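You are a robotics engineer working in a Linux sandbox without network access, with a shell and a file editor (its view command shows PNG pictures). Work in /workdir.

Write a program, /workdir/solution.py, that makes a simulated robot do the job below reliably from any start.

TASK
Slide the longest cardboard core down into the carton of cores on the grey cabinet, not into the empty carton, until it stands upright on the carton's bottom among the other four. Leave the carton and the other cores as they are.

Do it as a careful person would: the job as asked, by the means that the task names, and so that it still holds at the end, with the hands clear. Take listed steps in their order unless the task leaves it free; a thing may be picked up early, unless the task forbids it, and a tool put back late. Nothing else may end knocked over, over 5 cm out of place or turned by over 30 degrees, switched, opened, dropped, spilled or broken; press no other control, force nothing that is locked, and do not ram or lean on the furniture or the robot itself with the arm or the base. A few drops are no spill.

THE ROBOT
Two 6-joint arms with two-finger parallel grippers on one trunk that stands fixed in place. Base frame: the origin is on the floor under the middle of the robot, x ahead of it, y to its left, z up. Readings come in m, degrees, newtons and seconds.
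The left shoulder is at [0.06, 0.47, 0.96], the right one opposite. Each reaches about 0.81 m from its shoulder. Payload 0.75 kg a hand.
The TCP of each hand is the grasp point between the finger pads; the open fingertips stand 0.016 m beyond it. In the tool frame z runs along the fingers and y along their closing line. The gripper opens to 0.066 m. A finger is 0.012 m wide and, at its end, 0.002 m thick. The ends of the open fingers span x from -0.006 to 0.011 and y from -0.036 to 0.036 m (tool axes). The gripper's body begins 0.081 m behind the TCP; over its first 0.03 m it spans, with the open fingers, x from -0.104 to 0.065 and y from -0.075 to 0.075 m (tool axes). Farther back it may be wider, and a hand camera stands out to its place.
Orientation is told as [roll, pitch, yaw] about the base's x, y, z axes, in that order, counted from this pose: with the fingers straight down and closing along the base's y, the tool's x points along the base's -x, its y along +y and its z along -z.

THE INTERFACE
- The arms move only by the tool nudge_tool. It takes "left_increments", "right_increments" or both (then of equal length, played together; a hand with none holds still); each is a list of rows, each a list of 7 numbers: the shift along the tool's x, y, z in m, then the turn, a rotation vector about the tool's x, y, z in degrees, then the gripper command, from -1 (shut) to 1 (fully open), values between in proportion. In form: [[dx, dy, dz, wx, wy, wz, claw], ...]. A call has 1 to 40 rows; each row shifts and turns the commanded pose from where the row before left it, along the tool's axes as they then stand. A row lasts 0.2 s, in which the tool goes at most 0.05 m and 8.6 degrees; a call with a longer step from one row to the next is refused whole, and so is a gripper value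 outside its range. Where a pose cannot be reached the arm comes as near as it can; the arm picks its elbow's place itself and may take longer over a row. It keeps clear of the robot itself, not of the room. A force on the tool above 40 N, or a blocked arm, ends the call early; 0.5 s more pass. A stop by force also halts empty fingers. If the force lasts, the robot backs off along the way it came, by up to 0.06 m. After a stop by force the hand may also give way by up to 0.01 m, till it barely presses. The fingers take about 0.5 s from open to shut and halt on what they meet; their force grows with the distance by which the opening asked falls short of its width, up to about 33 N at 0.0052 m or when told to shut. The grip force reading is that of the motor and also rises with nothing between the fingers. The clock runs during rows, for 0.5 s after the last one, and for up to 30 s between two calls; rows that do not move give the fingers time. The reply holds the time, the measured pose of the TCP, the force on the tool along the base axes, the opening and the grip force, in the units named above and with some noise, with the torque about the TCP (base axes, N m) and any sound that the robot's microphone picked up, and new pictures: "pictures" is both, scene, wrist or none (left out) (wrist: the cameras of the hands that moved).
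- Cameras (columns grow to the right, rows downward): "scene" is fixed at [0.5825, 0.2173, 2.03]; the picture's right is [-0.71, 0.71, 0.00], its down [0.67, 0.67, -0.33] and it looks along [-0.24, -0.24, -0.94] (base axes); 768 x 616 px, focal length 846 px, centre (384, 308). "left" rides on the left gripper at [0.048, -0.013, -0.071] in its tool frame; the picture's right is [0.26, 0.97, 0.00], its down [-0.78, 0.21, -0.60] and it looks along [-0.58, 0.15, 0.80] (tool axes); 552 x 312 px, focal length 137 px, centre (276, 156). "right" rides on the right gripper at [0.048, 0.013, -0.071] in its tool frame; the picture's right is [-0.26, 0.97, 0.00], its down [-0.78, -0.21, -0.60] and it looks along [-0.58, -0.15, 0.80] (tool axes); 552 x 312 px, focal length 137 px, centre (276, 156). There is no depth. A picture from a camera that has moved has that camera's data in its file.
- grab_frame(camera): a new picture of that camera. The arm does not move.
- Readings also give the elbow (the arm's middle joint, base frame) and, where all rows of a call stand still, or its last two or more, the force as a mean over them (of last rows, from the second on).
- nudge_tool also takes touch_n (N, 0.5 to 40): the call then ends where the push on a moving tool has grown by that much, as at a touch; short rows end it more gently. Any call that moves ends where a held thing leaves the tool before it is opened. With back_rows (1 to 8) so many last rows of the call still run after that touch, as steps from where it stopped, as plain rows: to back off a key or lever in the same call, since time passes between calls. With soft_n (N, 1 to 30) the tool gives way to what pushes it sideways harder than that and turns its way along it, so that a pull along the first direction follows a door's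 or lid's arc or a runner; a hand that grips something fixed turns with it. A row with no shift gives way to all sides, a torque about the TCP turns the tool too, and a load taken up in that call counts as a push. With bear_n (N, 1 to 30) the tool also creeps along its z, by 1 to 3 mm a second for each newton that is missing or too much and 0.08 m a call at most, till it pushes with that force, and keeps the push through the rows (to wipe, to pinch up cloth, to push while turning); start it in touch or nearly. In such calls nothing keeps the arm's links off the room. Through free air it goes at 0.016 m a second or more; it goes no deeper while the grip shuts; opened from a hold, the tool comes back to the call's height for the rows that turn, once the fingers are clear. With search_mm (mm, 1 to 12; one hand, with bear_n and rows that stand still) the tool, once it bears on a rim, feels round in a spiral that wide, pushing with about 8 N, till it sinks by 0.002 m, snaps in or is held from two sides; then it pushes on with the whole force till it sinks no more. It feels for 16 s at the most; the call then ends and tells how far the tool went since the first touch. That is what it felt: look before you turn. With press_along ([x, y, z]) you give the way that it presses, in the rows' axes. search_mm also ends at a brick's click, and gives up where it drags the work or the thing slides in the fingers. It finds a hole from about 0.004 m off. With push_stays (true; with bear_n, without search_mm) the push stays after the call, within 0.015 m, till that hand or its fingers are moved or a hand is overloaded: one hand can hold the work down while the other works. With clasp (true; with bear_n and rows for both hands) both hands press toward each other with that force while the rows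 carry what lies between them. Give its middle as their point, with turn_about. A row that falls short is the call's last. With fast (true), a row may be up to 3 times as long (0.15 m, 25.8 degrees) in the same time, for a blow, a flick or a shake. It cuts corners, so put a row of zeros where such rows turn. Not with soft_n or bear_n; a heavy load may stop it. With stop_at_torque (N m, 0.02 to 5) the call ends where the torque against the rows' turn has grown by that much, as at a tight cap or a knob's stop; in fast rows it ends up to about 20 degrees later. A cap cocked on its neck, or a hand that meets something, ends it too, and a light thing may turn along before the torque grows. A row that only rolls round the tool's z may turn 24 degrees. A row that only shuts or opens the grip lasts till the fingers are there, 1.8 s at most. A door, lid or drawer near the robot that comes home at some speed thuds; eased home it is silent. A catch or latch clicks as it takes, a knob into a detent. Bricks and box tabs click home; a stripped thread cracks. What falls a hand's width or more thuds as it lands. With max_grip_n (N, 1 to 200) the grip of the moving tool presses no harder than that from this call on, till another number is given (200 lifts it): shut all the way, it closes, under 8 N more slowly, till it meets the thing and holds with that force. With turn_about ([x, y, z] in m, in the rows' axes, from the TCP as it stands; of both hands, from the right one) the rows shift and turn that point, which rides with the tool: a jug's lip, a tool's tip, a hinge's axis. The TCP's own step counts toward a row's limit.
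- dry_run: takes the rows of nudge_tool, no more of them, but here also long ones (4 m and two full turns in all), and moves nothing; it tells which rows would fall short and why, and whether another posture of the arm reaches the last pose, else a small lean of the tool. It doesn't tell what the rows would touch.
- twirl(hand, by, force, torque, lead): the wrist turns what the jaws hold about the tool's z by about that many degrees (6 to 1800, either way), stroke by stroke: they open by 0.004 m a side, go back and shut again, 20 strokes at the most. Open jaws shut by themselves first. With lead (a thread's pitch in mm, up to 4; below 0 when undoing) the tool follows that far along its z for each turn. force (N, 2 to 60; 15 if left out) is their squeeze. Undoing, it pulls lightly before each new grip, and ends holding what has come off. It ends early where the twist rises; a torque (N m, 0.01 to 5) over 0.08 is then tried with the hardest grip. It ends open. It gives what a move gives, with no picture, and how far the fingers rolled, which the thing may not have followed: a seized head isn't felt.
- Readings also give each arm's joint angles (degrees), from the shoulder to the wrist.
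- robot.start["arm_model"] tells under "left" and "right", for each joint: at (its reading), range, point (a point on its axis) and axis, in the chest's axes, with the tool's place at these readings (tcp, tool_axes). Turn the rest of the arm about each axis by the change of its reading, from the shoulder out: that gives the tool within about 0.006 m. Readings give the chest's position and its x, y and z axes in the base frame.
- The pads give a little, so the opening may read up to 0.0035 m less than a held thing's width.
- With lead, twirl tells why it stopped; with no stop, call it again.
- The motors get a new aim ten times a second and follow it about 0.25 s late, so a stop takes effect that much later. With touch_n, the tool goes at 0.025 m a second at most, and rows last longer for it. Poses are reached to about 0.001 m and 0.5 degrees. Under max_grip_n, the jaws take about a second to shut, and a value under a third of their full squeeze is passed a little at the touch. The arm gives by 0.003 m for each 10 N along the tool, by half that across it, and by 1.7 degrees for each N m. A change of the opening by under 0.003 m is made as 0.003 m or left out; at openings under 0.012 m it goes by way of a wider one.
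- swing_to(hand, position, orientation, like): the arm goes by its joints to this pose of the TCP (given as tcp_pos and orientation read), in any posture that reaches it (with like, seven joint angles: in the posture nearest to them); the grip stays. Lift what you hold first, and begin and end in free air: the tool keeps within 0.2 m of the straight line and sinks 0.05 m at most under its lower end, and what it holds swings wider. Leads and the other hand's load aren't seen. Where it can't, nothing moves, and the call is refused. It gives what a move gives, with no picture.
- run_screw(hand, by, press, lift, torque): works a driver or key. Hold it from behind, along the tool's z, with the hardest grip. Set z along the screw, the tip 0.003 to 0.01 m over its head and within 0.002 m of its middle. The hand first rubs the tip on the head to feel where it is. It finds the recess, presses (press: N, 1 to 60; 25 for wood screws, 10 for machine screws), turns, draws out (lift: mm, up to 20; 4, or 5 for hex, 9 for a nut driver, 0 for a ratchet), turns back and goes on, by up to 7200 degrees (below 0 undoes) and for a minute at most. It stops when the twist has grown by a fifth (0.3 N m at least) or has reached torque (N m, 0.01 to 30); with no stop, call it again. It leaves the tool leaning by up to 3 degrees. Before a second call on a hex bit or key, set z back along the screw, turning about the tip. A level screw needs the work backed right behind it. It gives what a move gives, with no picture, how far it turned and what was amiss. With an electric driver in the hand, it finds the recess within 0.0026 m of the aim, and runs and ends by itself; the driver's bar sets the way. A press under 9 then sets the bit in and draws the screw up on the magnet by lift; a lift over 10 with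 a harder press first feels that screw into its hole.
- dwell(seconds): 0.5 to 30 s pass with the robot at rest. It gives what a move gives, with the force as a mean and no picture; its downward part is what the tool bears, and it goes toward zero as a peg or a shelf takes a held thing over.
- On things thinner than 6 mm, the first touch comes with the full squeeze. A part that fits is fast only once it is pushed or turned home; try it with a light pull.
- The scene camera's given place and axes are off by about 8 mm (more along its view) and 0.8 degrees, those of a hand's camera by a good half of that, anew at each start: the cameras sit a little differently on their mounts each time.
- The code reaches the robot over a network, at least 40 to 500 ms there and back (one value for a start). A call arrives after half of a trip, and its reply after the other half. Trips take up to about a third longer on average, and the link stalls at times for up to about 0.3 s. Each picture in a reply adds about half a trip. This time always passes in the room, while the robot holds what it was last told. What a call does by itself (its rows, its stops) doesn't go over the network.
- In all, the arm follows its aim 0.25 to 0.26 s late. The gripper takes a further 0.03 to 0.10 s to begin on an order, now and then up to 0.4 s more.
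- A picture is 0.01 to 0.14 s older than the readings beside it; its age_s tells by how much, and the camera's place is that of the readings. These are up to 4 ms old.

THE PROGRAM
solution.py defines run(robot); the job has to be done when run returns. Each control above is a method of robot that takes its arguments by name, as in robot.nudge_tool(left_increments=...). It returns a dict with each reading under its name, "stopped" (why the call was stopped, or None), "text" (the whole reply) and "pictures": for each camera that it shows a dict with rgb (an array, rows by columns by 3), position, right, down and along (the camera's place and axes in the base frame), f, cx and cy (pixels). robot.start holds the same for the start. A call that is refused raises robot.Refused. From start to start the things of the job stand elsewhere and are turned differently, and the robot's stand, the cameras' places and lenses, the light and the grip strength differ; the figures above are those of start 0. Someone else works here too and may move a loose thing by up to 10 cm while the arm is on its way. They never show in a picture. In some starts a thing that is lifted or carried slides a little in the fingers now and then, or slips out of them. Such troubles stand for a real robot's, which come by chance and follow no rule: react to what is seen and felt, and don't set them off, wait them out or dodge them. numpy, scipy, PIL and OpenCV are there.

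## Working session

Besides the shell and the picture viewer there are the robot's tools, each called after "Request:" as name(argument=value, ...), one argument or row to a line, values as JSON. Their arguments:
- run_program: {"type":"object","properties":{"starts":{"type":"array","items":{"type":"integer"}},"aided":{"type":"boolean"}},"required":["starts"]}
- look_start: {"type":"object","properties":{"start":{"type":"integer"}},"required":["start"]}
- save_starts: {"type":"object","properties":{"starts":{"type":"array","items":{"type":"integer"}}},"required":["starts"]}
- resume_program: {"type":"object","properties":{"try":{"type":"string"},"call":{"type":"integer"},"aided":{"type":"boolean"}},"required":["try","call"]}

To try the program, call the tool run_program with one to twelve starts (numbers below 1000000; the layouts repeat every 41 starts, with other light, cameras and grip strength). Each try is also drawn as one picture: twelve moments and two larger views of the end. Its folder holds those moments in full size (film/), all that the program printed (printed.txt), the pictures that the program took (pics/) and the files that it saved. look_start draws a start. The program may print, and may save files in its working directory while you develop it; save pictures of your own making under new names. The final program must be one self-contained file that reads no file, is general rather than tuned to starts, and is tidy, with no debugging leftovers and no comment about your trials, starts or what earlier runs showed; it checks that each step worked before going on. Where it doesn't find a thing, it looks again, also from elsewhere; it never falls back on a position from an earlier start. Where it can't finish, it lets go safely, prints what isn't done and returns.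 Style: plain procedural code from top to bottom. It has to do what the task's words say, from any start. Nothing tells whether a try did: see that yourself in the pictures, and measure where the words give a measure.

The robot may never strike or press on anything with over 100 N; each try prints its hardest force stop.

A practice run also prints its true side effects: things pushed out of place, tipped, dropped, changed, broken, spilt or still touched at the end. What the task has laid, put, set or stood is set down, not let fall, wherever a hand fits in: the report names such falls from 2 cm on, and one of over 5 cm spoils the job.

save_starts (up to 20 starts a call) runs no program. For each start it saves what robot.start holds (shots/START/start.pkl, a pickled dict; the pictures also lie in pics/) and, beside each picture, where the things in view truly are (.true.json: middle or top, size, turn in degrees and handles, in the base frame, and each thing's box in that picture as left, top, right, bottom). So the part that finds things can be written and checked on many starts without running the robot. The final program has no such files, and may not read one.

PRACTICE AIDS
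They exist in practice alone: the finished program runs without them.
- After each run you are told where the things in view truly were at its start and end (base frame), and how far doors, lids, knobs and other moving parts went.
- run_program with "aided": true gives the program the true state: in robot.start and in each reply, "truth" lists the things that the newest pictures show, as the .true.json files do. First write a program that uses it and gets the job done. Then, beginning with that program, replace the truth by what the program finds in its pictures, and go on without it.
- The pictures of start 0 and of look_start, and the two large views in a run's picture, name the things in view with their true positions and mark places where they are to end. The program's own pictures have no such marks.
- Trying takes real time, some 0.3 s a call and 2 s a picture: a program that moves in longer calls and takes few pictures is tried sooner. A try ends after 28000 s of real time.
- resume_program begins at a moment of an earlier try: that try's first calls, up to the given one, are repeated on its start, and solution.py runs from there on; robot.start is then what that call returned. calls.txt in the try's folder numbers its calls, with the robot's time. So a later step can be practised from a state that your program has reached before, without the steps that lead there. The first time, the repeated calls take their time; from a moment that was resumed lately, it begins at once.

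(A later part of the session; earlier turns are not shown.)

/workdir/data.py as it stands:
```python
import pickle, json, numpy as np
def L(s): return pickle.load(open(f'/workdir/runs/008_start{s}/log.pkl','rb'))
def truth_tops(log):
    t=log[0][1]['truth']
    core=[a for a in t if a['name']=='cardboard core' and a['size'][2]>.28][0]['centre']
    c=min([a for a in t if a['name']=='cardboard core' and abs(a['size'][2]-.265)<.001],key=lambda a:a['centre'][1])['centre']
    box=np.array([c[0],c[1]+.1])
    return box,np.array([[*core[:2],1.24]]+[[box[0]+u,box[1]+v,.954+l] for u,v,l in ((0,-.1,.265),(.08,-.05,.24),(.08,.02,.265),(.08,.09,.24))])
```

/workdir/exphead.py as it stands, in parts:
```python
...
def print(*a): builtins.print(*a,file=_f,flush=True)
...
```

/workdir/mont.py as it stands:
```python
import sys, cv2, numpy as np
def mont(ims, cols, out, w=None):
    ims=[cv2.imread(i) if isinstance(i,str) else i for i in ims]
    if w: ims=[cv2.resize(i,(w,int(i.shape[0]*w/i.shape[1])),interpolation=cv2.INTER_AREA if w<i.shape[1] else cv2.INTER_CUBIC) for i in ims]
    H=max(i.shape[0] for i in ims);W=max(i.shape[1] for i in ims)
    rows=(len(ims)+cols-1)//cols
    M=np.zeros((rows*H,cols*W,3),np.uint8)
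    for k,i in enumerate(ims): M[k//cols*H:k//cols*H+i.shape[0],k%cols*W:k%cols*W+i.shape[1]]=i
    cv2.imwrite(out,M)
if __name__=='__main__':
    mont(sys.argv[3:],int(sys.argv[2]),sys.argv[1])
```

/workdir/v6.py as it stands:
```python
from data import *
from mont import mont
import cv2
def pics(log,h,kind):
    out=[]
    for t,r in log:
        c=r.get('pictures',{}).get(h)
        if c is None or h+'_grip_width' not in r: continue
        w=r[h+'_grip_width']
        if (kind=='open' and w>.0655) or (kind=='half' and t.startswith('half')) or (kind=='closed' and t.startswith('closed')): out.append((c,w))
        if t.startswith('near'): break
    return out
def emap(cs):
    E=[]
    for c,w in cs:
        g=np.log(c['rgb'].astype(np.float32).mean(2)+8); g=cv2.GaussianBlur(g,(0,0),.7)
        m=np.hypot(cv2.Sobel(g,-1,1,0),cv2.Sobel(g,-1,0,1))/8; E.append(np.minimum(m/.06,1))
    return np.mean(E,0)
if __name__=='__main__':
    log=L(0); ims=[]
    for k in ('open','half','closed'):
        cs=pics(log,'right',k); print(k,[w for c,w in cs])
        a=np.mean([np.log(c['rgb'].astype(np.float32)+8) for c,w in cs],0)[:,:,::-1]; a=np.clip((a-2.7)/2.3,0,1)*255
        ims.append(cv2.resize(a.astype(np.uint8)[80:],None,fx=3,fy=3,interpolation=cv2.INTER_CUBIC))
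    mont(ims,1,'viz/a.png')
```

View /workdir/viz/a.png

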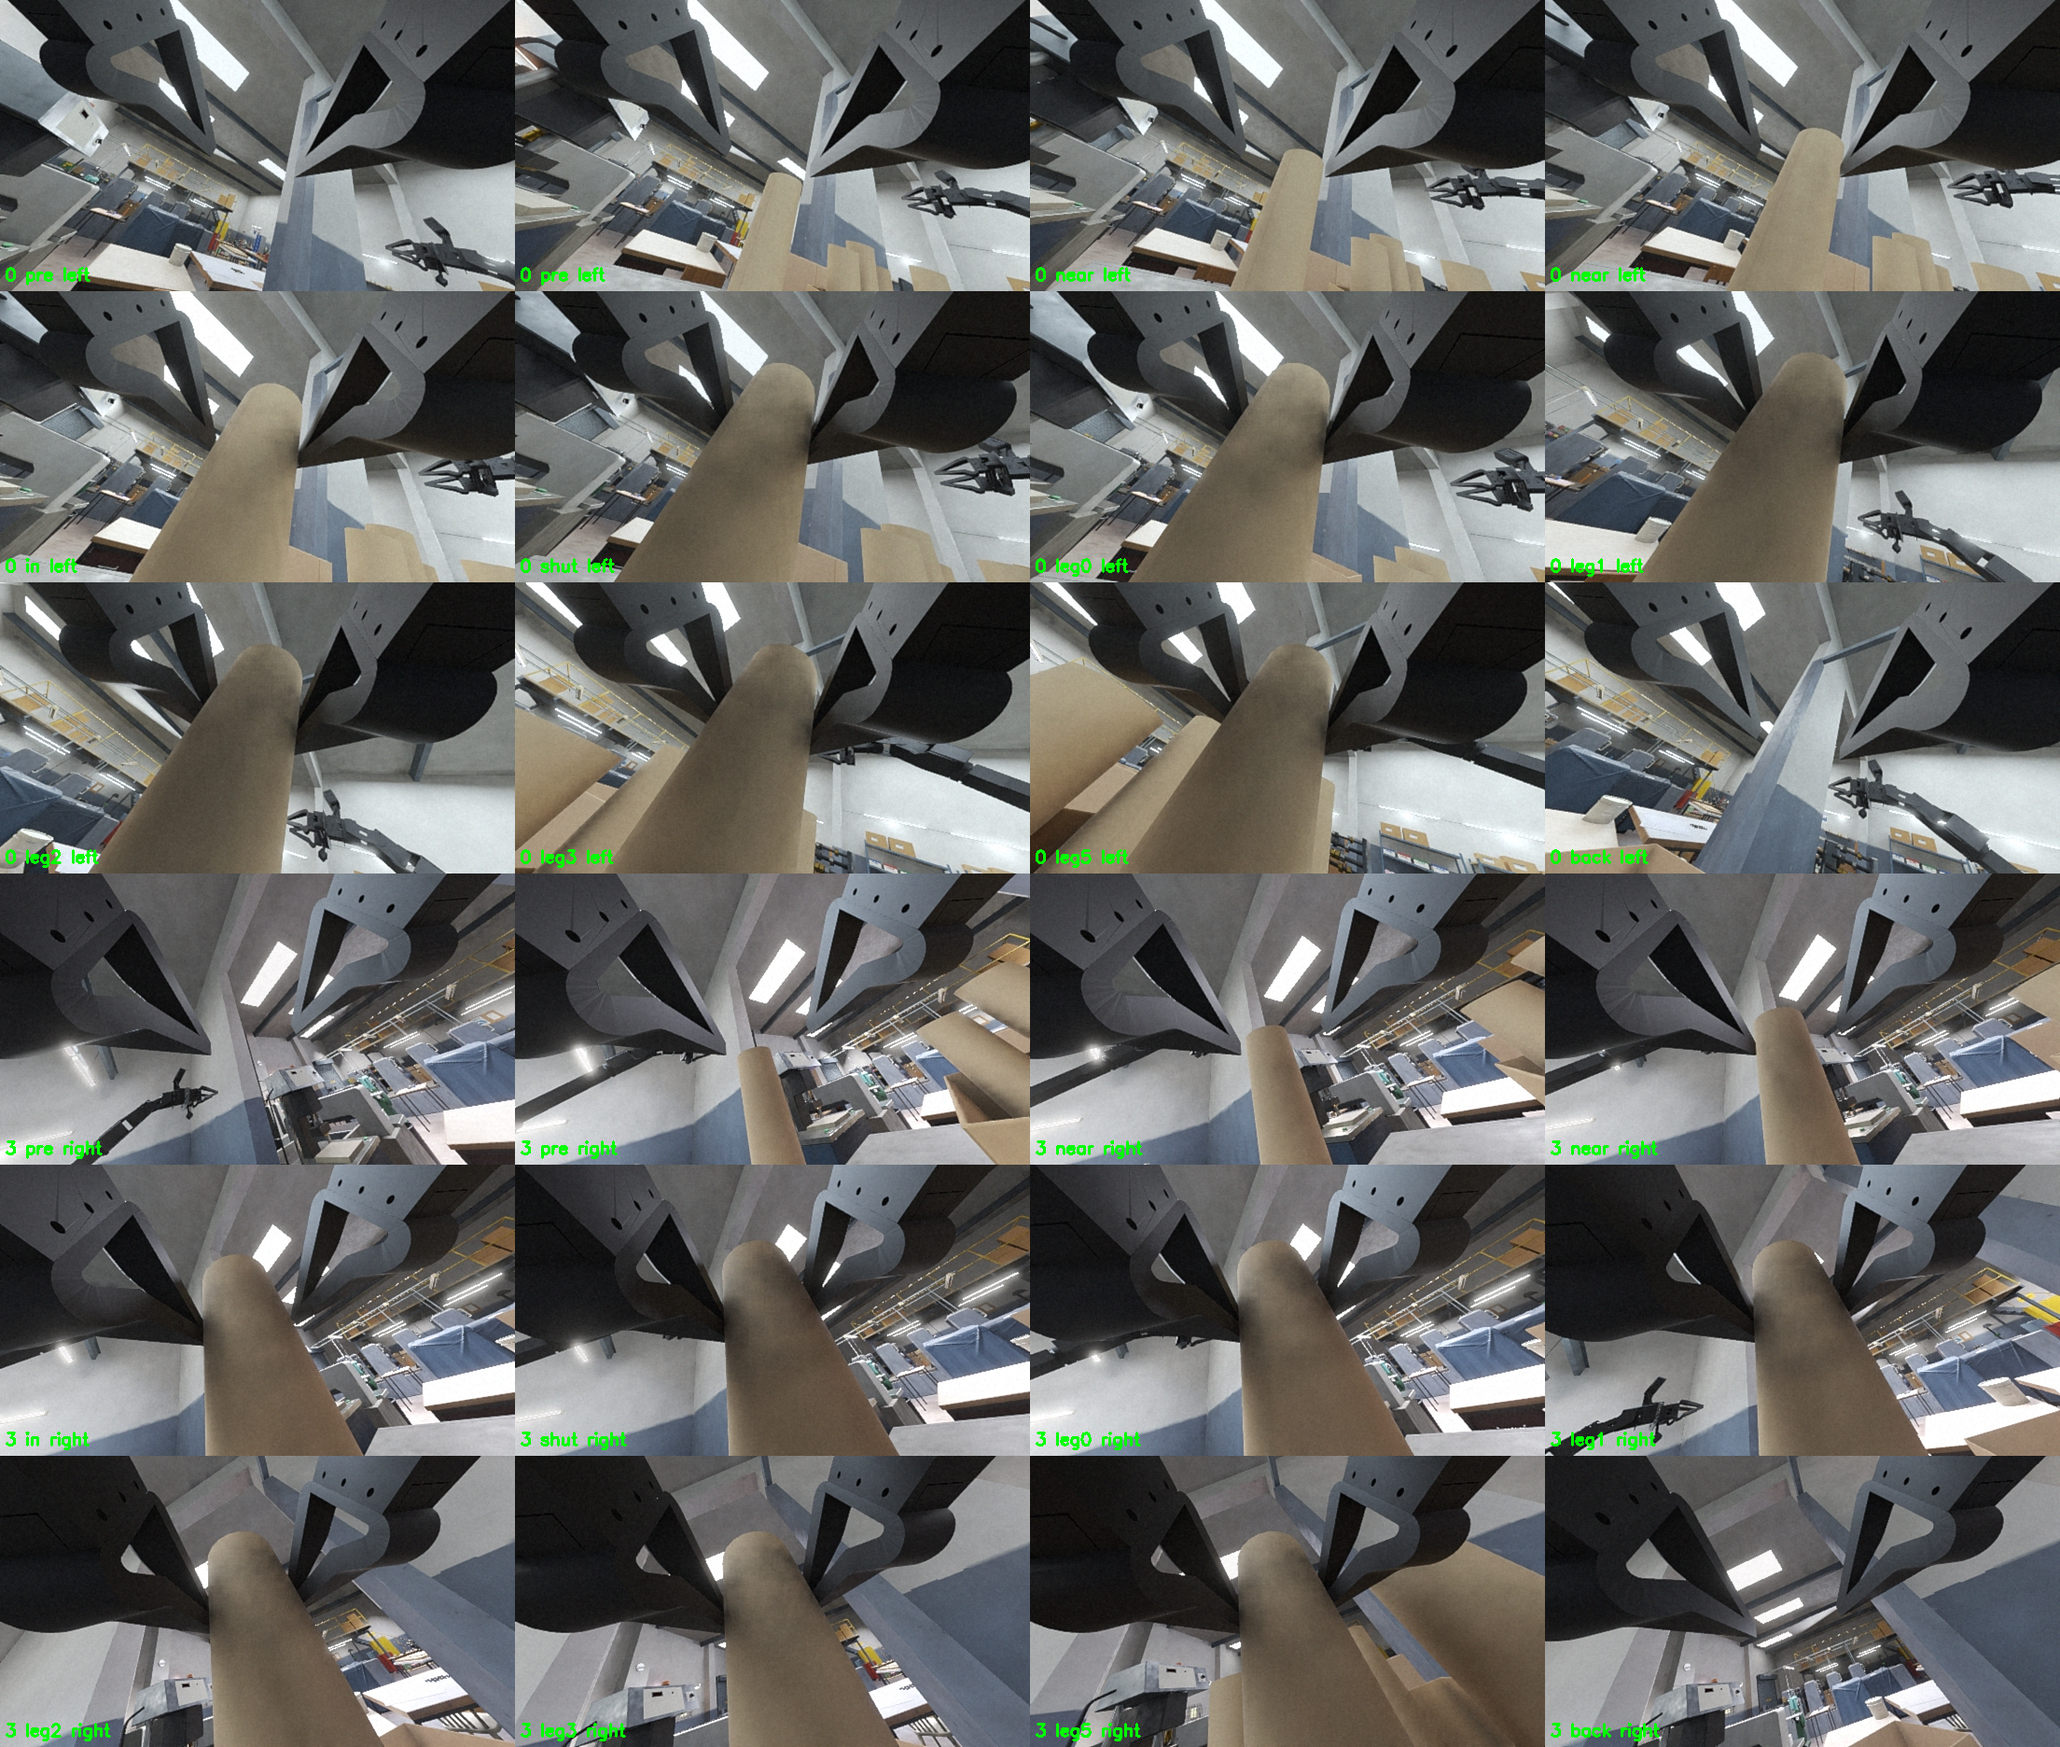

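```bash
cd /workdir && cat > fm1.py <<'E'
from vis import *
from data import *
np.set_printoptions(precision=1,suppress=True,linewidth=200)
def nominal(hand):
    s=1 if hand=='right' else -1
    al=np.array([-.5768,-s*.1527,.8025]); al/=np.linalg.norm(al); r=np.array([-s*.256,.967,0]); r-=al*(r@al); r/=np.linalg.norm(r)
    return np.array([48.5,s*14.8,-71]),np.array([r,np.cross(al,r),al]).T
def pr(hand,x,P):
    p,A=nominal(hand); B=A@Rot.from_rotvec(x[3:],degrees=True).as_matrix()
    d=(P-p-x[:3])@B; return np.array([276,156])+136.6*d[...,:2]/d[...,2:]
O={}
def add(panel,w,s,**k):
    for n,(u,v) in k.items(): O.setdefault(n,[]).append((s,w,np.array([(u+.5)/3,(v+.5-696*panel)/3+80])))
add(0,65.9,-1,tt=(685,188),tb=(700,212),wa=(668,252),wb=(586,577),wk=(511,405),ok=(497,338),bi=(328,520),bo=(186,540),po=(130,613),pi=(231,605),h1=(369,582),h2=(464,611),h3=(535,631),lc=(577,611))
add(0,65.9,1,tt=(955,122),tb=(956,155),wa=(988,187),wb=(1171,534),wk=(1143,305),ok=(1112,213),bi=(1352,399),pi=(1553,498),h1=(1348,497),h2=(1277,553),h3=(1232,593),lc=(1195,572))
add(1,32.9,-1,tt=(745,870),wa=(735,935),wb=(685,1266),wk=(622,1085),ok=(608,1013),bi=(474,1198),bo=(312,1217),po=(270,1299),pi=(389,1289),h1=(513,1265),h2=(590,1297),h3=(648,1321),lc=(679,1301))
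add(1,32.9,1,tt=(884,838),wb=(1025,1238),bi=(1073,1126),bo=(1402,1091),pi=(1185,1224),po=(1449,1202),ok=(960,940))
add(2,0,-1,bi=(660,1871),bo=(467,1892),po=(447,1980),pi=(590,1968),wb=(799,1950),h1=(689,1945),tt=(812,1548))
add(2,0,1,bi=(826,1848),bo=(1088,1820),pi=(877,1945),po=(1084,1928))
N=list(O)
def res(v):
    x=v[:6]; P=v[6:].reshape(-1,3); out=[]
    for n,p in zip(N,P):
        for s,w,u in O[n]: out+=list(pr('right',x,np.array([p[0],s*(p[1]+w/2),p[2]]))-u)
    return np.r_[out,x[:3]/5,(x[3:]-[0,-.9,-.1])/1,(P[0,2]-16)/1]
if __name__=='__main__':
    f=least_squares(res,np.r_[np.zeros(6),np.tile([10,5,-20],len(N))],loss='soft_l1')
    print(f.x[:6]); r=f.fun; k=0
    for n,p in zip(N,f.x[6:].reshape(-1,3)):
        m=2*len(O[n]); print(n,p,r[k:k+m]); k+=m
E
python fm1.py
```

```text
[-0.   0.3 -0.5  0.1 -0.3 -0.1]
tt [ 6.8  0.3 16. ] [-0.2  0.   0.4  0.2  0.5 -0.3 -0.3 -0.6 -0.1  0.5]
tb [-0.8 -0.4 15.7] [ 0.1  0.3 -0.1 -0.2]
wa [ 1.   1.6 -2.2] [-0.2  0.6  0.1 -0.7  0.7 -0. ]
wb [-16.8   6.3 -53.9] [-0.3  0.2  0.4 -1.2  0.9 -0.2 -0.   0.1  0.2  0.8]
wk [ 10.4   4.9 -42.7] [-0.1  0.4  0.1 -0.1  0.4 -0.3]
ok [ 17.9   5.  -37. ] [ 0.1 -0.8  3.8  0.4  0.2 -1.  -0.5  0.7]
bi [ 18.3   6.9 -57.5] [ 0.2 -0.4  1.2 -0.9  2.1 -0.4 -2.5  0.3 -1.4  0.3  0.2  1.2]
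bo [ 18.4  24.9 -57.7] [-0.8 -1.   0.7  0.2 -4.9 -0.4 -1.2  1.3  1.   0.4]
po [ 18.2  22.  -63.2] [-1.1  0.1  0.7 -0.4 -2.8  0.5 -1.5 -0.   1.1 -0. ]
pi [ 18.1  10.1 -63.2] [-0.1  0.   0.5  0.1  1.5 -0.4 -2.8  0.2 -1.4  0.1  0.4 -0.1]
h1 [ 11.7   6.6 -60.5] [-0.5 -0.1 -0.1 -0.1  1.1 -0.1 -0.5  0.3]
h2 [  0.2   6.5 -60.5] [-0.5 -0.3  0.3  0.1  1.3 -0. ]
h3 [-11.6   6.6 -60.4] [-0.3  0.3  0.2 -0.4  0.9  0.1]
lc [-18.3   6.9 -57.3] [-0.3  0.3  0.2 -0.3  0.8 -0. ]
```

```bash
cd /workdir && cat > fm2.py <<'E'
from vis import *
from data import *
from fm1 import nominal
from v6 import pics
from scipy.ndimage import map_coordinates
from mont import mont
np.set_printoptions(precision=1,suppress=True,linewidth=200)
BINS=12
def edge_maps(images, knee=3.0):
    total=0
    a=np.arange(BINS+1)*np.pi/BINS
    for im in images:
        g=cv2.GaussianBlur(im.astype(np.float32).mean(2),(0,0),0.8)
        gx,gy=cv2.Sobel(g,-1,1,0)/8,cv2.Sobel(g,-1,0,1)/8
        size=np.hypot(gx,gy)
        total=total+(size/(size+knee))*np.cos(np.arctan2(gy,gx)-a[:,None,None].astype(np.float32))**8
    return total/len(images)
def soften(maps,blur):
    return np.array([cv2.GaussianBlur(m,(0,0),blur) for m in maps]) if blur else maps
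def on_edges(maps,a,b):
    mid,d=(a+b)/2-0.5,b-a
    k=np.arctan2(d[...,0],-d[...,1])%np.pi*BINS/np.pi
    return map_coordinates(maps,[k,mid[...,1],mid[...,0]],order=1)
def climb(score,mean,cov,rng,count=300,rounds=8):
    for _ in range(rounds):
        tries=rng.multivariate_normal(mean,cov,count); s=score(tries)
        best=tries[np.argsort(-s)[:max(count//12,12)]]
        d=best-mean; mean=best.mean(0); cov=0.3*cov+0.7*d.T@d/len(d)
    return mean,cov
# polylines (mm, y from pad face)
LINES=[([(6.8,2.0,16),(17.9,18,-37)],12),([(-.8,-.4,15.7),(-18,6.3,-50)],14),([(1,1.6,-2.2),(-16.8,6.3,-53.9)],10),([(1,1.6,-2.2),(10.4,4.9,-42.7)],8),
 ([(-16.8,6.3,-53.9),(12,6.3,-53.9)],6),([(18.3,6.9,-57.5),(18.3,6.9,-72)],6),([(18.3,24.9,-57.7),(18.3,24.9,-70)],6),([(-18.3,6.9,-57.3),(-18.3,6.9,-75)],4),([(18.3,6.9,-57.5),(18.3,24.9,-57.7)],5)]
def samples(lines,w=65.9):
    A=[];B=[]
    for (a,b),n in lines:
        p=np.linspace(a,b,n+1); A.append(p[:-1]); B.append(p[1:])
    S=np.array([np.vstack(A),np.vstack(B)])+[0,w/2,0]
    return np.concatenate([S,S*[1,-1,1]],1)
def prm(hand,X,P):
    p,A=nominal(hand); B=A@Rot.from_rotvec(X[:,3:],degrees=True).as_matrix()
    d=(P.reshape(1,-1,3)-p-X[:,None,:3])@B; return (np.array([276,156])+136.6*d[...,:2]/np.maximum(d[...,2:],1)).reshape(len(X),*P.shape[:-1],2)
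SP=np.array([5,5,5,3,3,3.])
def calibrate(hand,maps,S,seed=0):
    rng=np.random.default_rng(seed); mean,cov=np.zeros(6),np.diag(SP**2)
    for blur in (10,5,2.5,1.2,0):
        m=soften(maps,blur)
        def score(X):
            u=prm(hand,X,S); return on_edges(m,u[:,0],u[:,1]).mean(1)
        mean,cov=climb(score,mean,cov*2,rng,600 if blur>4 else 250,6)
    return mean,score(mean[None])[0]
if __name__=='__main__':
    import time
    ims=[];S=samples(LINES);R={}
    for s in (0,1,3,4,5,6,7,8):
        log=L(s)
        for h in ('left','right'):
            cs=[c['rgb'] for c,w in pics(log,h,'open')[:5]]; t=time.time(); maps=edge_maps(cs)
            x,sc=calibrate(h,maps,S); x2,sc2=calibrate(h,maps,S,1); print(s,h,len(cs),x,round(sc,3),x2,round(sc2,3),round(time.time()-t,1))
            R[s,h]=x if sc>sc2 else x2
            im=cv2.cvtColor(np.clip(maps.max(0)*400,0,255).astype(np.uint8),cv2.COLOR_GRAY2BGR)
            for u in prm(h,x[None],S)[0].mean(0): cv2.circle(im,(int(u[0]),int(u[1])),1,(0,0,255),-1)
            ims.append(im)
    mont(ims,4,'viz/a.png'); pickle.dump(R,open('cal0.pkl','wb'))
E
python fm2.py
```

```text
0 left 5 [  0.1  -6.6 -23.2   4.    3.6   1. ] 0.352 [ -7.1 -25.7  -4.8  -4.6  12.4 -11.1] 0.385 1.3
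0 right 5 [-14.7  19.5 -32.    7.1 -11.9   3.2] 0.314 [ -7.2  25.4  -7.   -4.8 -13.   10.5] 0.402 1.1
1 left 5 [-22.1 -19.8 -29.6   7.1  12.6  -4.1] 0.298 [ 0.2 -6.8 -7.9 -3.7  1.2 -4.6] 0.322 1.1
1 right 5 [ -7.7 -13.8 -63.8  16.6   7.1   7. ] 0.337 [-14.6  21.9 -18.    4.5 -13.6   6.3] 0.325 1.1
3 left 5 [-12.2  -4.5 -49.9   8.1   7.8   4.7] 0.332 [ 0.3 -6.  -8.2 -6.5  4.4 -1.8] 0.306 1.1
3 right 5 [-10.4 -17.2 -67.1  16.6   6.8   7.2] 0.346 [-10.4 -17.  -67.1  16.6   6.7   7.2] 0.345 1.1
4 left 5 [  7.2   3.1 -14.5  -3.5  -2.7   2. ] 0.355 [-5.3 -0.8 -3.4 -0.1 -0.3 -0.2] 0.407 1.1
4 right 5 [  3.3   2.9 -12.8  -4.7  -0.4   1.3] 0.369 [  3.3   2.9 -12.8  -4.7  -0.4   1.3] 0.369 1.1
5 left 5 [  5.9  -4.3 -11.8  -2.5   0.1  -4. ] 0.343 [  6.3  -3.9 -11.7  -2.7  -0.2  -3.9] 0.343 1.0
5 right 5 [-0.6 -0.2 -2.  -0.5 -0.1  0.2] 0.456 [-0.3 -1.2 -1.8 -0.5  0.4 -0.1] 0.455 1.0
6 left 5 [-22.  -17.2 -32.9   9.4  12.5  -0.1] 0.323 [-22.  -17.2 -32.1   9.3  12.4  -0.1] 0.325 1.0
6 right 5 [ -8.4 -13.5 -57.6  13.1   8.4   5.3] 0.311 [ -8.4 -13.5 -57.6  13.1   8.4   5.3] 0.311 1.0
7 left 5 [ -3.7  -4.4 -26.6   5.2   5.1   2.6] 0.324 [ -3.1  -3.7 -26.4   4.8   4.6   2.7] 0.323 1.0
7 right 3 [ 5.  -4.4 -6.1 -4.7  0.5 -1. ] 0.305 [ 5.  -4.4 -6.2 -4.7  0.4 -1.1] 0.306 0.9
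8 left 5 [-23.4 -27.9 -34.7   8.5  17.1  -4.9] 0.343 [ -4.2  -7.7 -53.1   9.3   6.1   3.5] 0.35 1.1
8 right 5 [-20.1  17.  -23.8   8.  -15.3   2.7] 0.295 [-20.1  17.  -23.8   8.  -15.3   2.7] 0.295 1.1
```

View /workdir/viz/a.png

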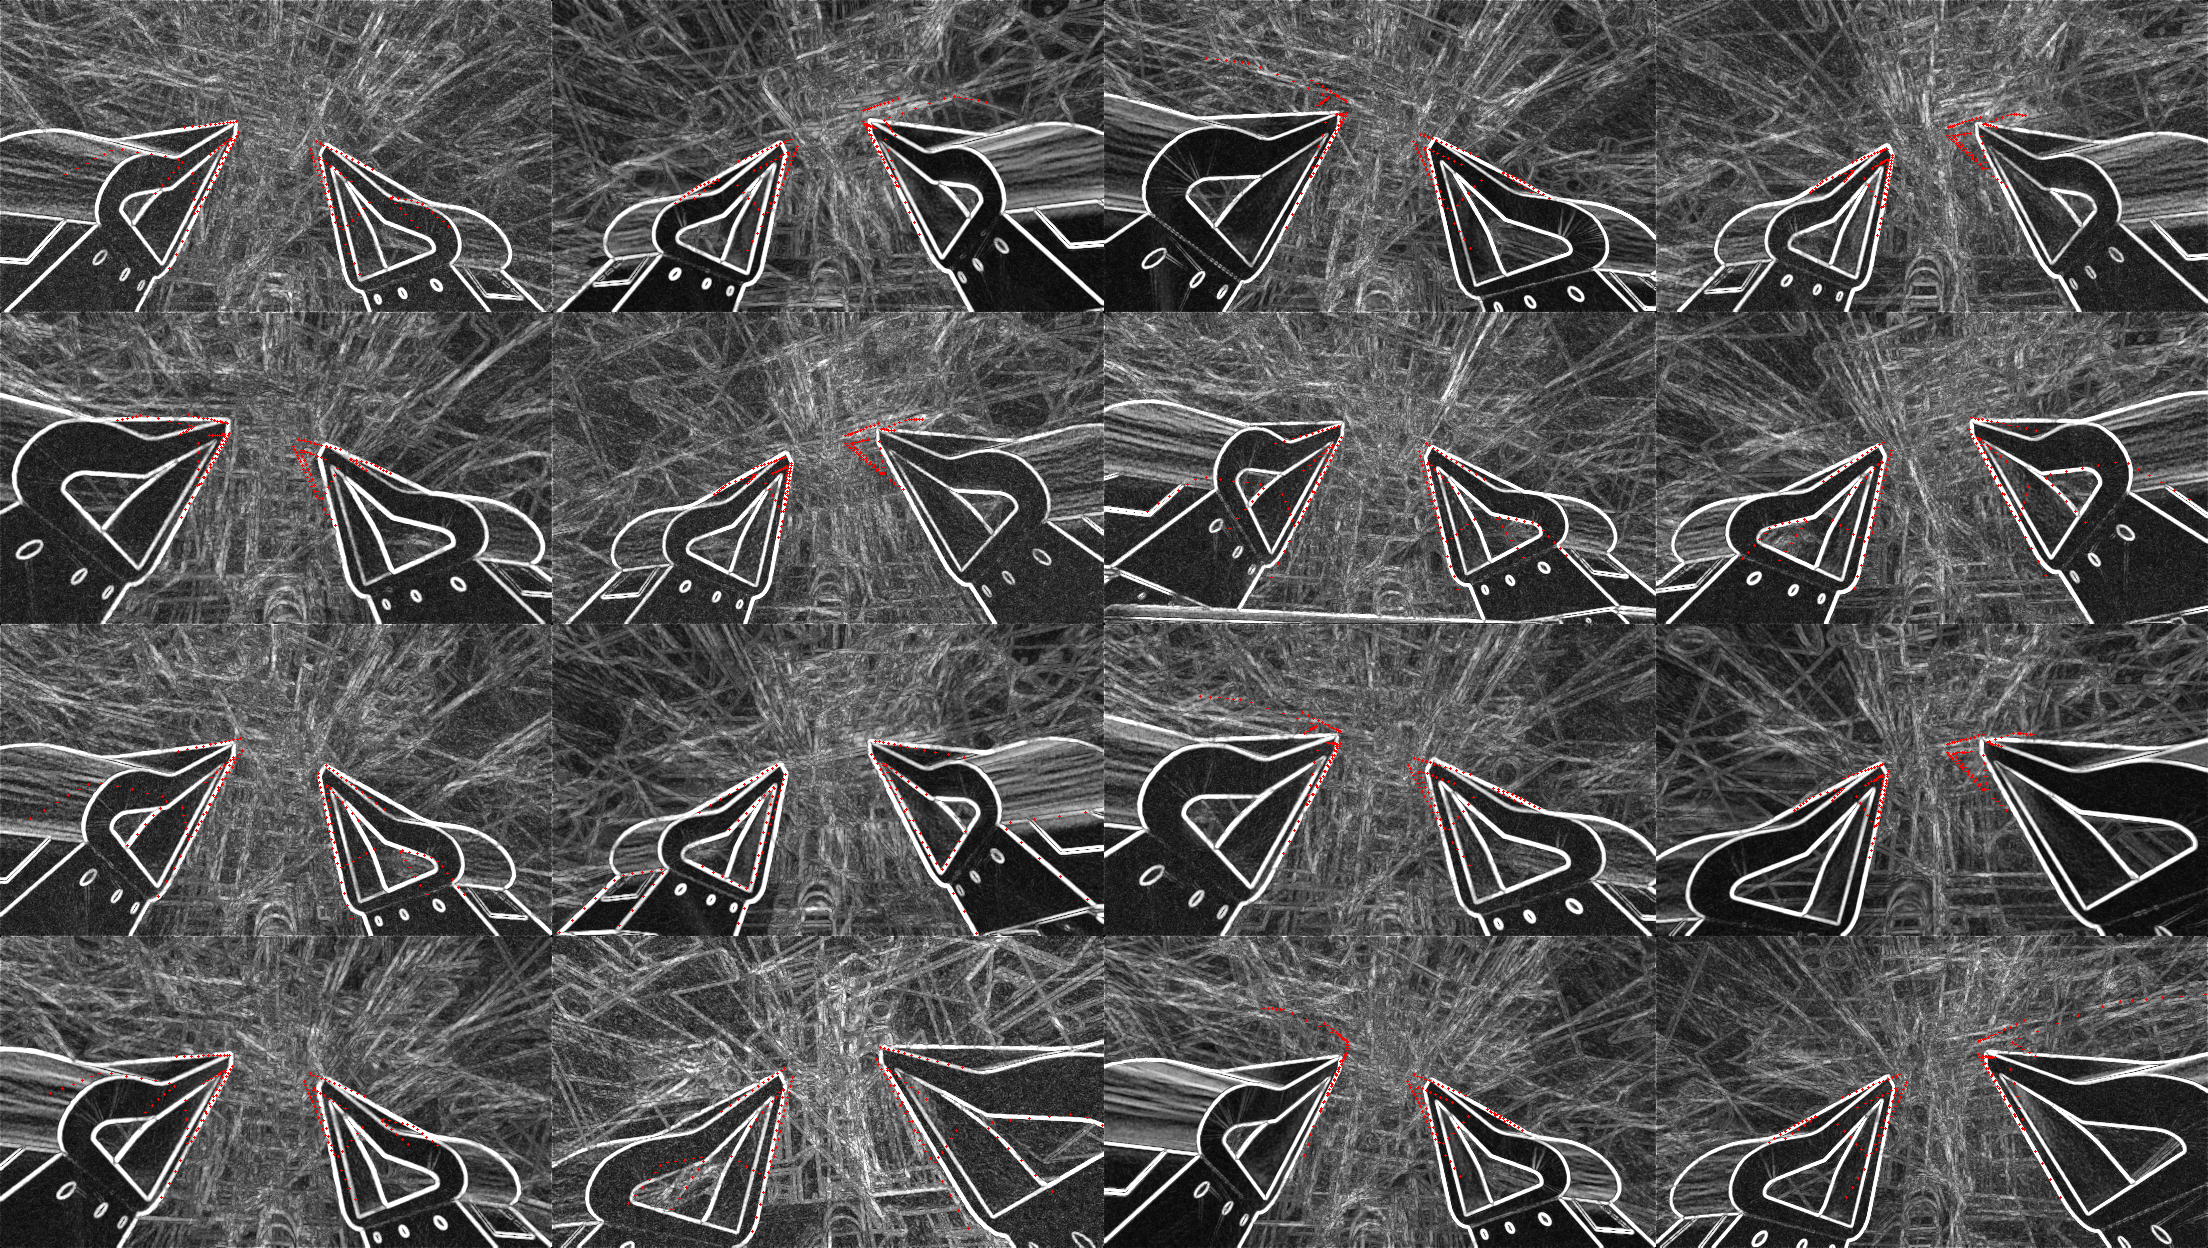

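```bash
cd /workdir && cat > fm3.py <<'E'
from fm2 import *
from scipy.ndimage import distance_transform_edt
def edge_maps(images, knee=3.0):
    a=(np.arange(BINS+1)*np.pi/BINS)[:,None,None].astype(np.float32); E=[]
    for im in images:
        g=cv2.GaussianBlur(im.astype(np.float32).mean(2),(0,0),0.8)
        gx,gy=cv2.Sobel(g,-1,1,0)/8,cv2.Sobel(g,-1,0,1)/8
        size=np.hypot(gx,gy)
        E.append((size/(size+knee))*np.cos(np.arctan2(gy,gx)-a)**8)
    return np.exp(np.log(np.array(E)+0.03).mean(0))
PIV=np.array([3,0,16.])
def cam_of(hand,X):
    p,A=nominal(hand); T=Rot.from_rotvec(X[:,3:]@A.T,degrees=True).as_matrix()
    return PIV+np.einsum('nij,nj->ni',T,p-PIV+X[:,:3]@A.T),T@A
def prm(hand,X,P):
    p,B=cam_of(hand,X)
    d=(P.reshape(1,-1,3)-p[:,None])@B; return (np.array([276,156])+136.6*d[...,:2]/np.maximum(d[...,2:],1)).reshape(len(X),*P.shape[:-1],2)
SP=np.array([2,2,6,3,3,3.])
def calibrate(hand,maps,S,seed=0):
    rng=np.random.default_rng(seed); mean,cov=np.zeros(6),np.diag(SP**2)
    far=np.array([cv2.distanceTransform((m<0.36).astype(np.uint8),cv2.DIST_L2,3) for m in maps])
    for reach in (8,4,2,0):
        m=1/(1+(far/reach)**2) if reach else maps
        def score(X):
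            u=prm(hand,X,S); return on_edges(m,u[:,0],u[:,1]).mean(1)-0.002*((X/SP)**2).sum(1)*(reach>2)
        mean,cov=climb(score,mean,cov*2,rng,1000 if reach>4 else 250,4 if reach else 10)
    return mean,score(mean[None])[0]
def sets():
    for s in (0,1,3,4,5,6,7,8):
        log=L(s)
        for h in ('left','right'): yield s,h,[c['rgb'] for c,w in pics(log,h,'open')[:5]]
if __name__=='__main__':
    import time
    ims=[];S=samples(LINES);R={}
    for s,h,cs in sets():
            t=time.time(); maps=edge_maps(cs)
            x,sc=calibrate(h,maps,S); x2,sc2=calibrate(h,maps,S,1); print(s,h,len(cs),x,round(sc,3),x2,round(sc2,3),round(time.time()-t,1))
            R[s,h]=x=x if sc>sc2 else x2
            im=cv2.cvtColor(np.clip(maps.max(0)*400,0,255).astype(np.uint8),cv2.COLOR_GRAY2BGR)
            for u in prm(h,x[None],S)[0].mean(0): cv2.circle(im,(int(u[0]),int(u[1])),1,(0,0,255),-1)
            ims.append(im)
    mont(ims,4,'viz/a.png'); pickle.dump(R,open('cal0.pkl','wb'))
E
python fm3.py
```

```text
0 left 5 [-1.3 -1.6  1.  -0.2 -0.  -0.3] 0.366 [-1.3 -1.5  1.  -0.2 -0.  -0.3] 0.366 1.0
0 right 5 [-0.1  0.4 -0.  -0.5  0.6 -0.5] 0.402 [-0.1  0.4  0.  -0.5  0.6 -0.5] 0.402 0.9
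1 left 5 [-5.8  9.3 -6.3 -3.8  1.2 -4.5] 0.309 [-3.   8.2 -5.6 -3.8  2.  -2.8] 0.285 0.8
1 right 5 [-1.8 -2.1 -1.4  0.4  1.6 -0.7] 0.321 [-2.1 -2.1 -1.   0.2  1.3 -0.8] 0.32 0.9
3 left 5 [ 0.7  5.4  6.4  0.7  3.5 -1.1] 0.306 [ 0.7  5.4  6.4  0.7  3.6 -1.1] 0.306 0.8
3 right 5 [-4.5  1.2  0.8  0.4  0.4 -0.1] 0.334 [-5.4  1.2  1.3  0.1  0.4 -0.7] 0.333 0.8
4 left 5 [-2.8  6.   0.3 -0.1 -0.5 -0.2] 0.374 [-2.8  6.   0.3 -0.1 -0.5 -0.2] 0.374 0.9
4 right 5 [ 2.8  5.3  3.3  0.8 -2.1  1.9] 0.406 [ 2.8  5.3  3.3  0.8 -2.1  1.9] 0.406 0.9
5 left 5 [-0.2  0.2  1.9 -0.2  0.1  0.1] 0.377 [-0.2  0.2  1.9 -0.2  0.1  0.1] 0.377 0.9
5 right 5 [-0.4  2.6 -0.9 -0.7  0.4 -0.1] 0.424 [-0.4  2.5 -0.9 -0.7  0.4 -0.1] 0.424 0.9
6 left 5 [-2.   3.   6.1  1.1  2.9 -1.3] 0.329 [-1.2  4.4  7.2 -0.5  0.7  0.3] 0.328 0.9
6 right 5 [ 1.7  6.6  0.4 -4.9 -2.4  4.3] 0.288 [ 1.4  6.2 -0.7 -4.1 -1.   3.7] 0.295 0.9
7 left 5 [ 0.8  0.9  3.9 -0.5 -0.1 -0.5] 0.344 [ 0.8  0.9  3.9 -0.4 -0.1 -0.5] 0.344 0.9
7 right 3 [-0.1  9.  -1.1 -4.  -1.7  4.3] 0.3 [-0.   9.  -1.1 -4.  -1.6  4.3] 0.301 0.6
8 left 5 [-1.2 -0.2  1.8 -0.5  0.1  0. ] 0.383 [-1.2 -0.2  1.8 -0.5  0.1  0. ] 0.383 0.9
8 right 5 [-0.3  8.3 -3.6 -4.6 -7.3  7.3] 0.334 [-1.4  7.7 -3.7 -5.  -5.6  5.9] 0.318 0.9
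```

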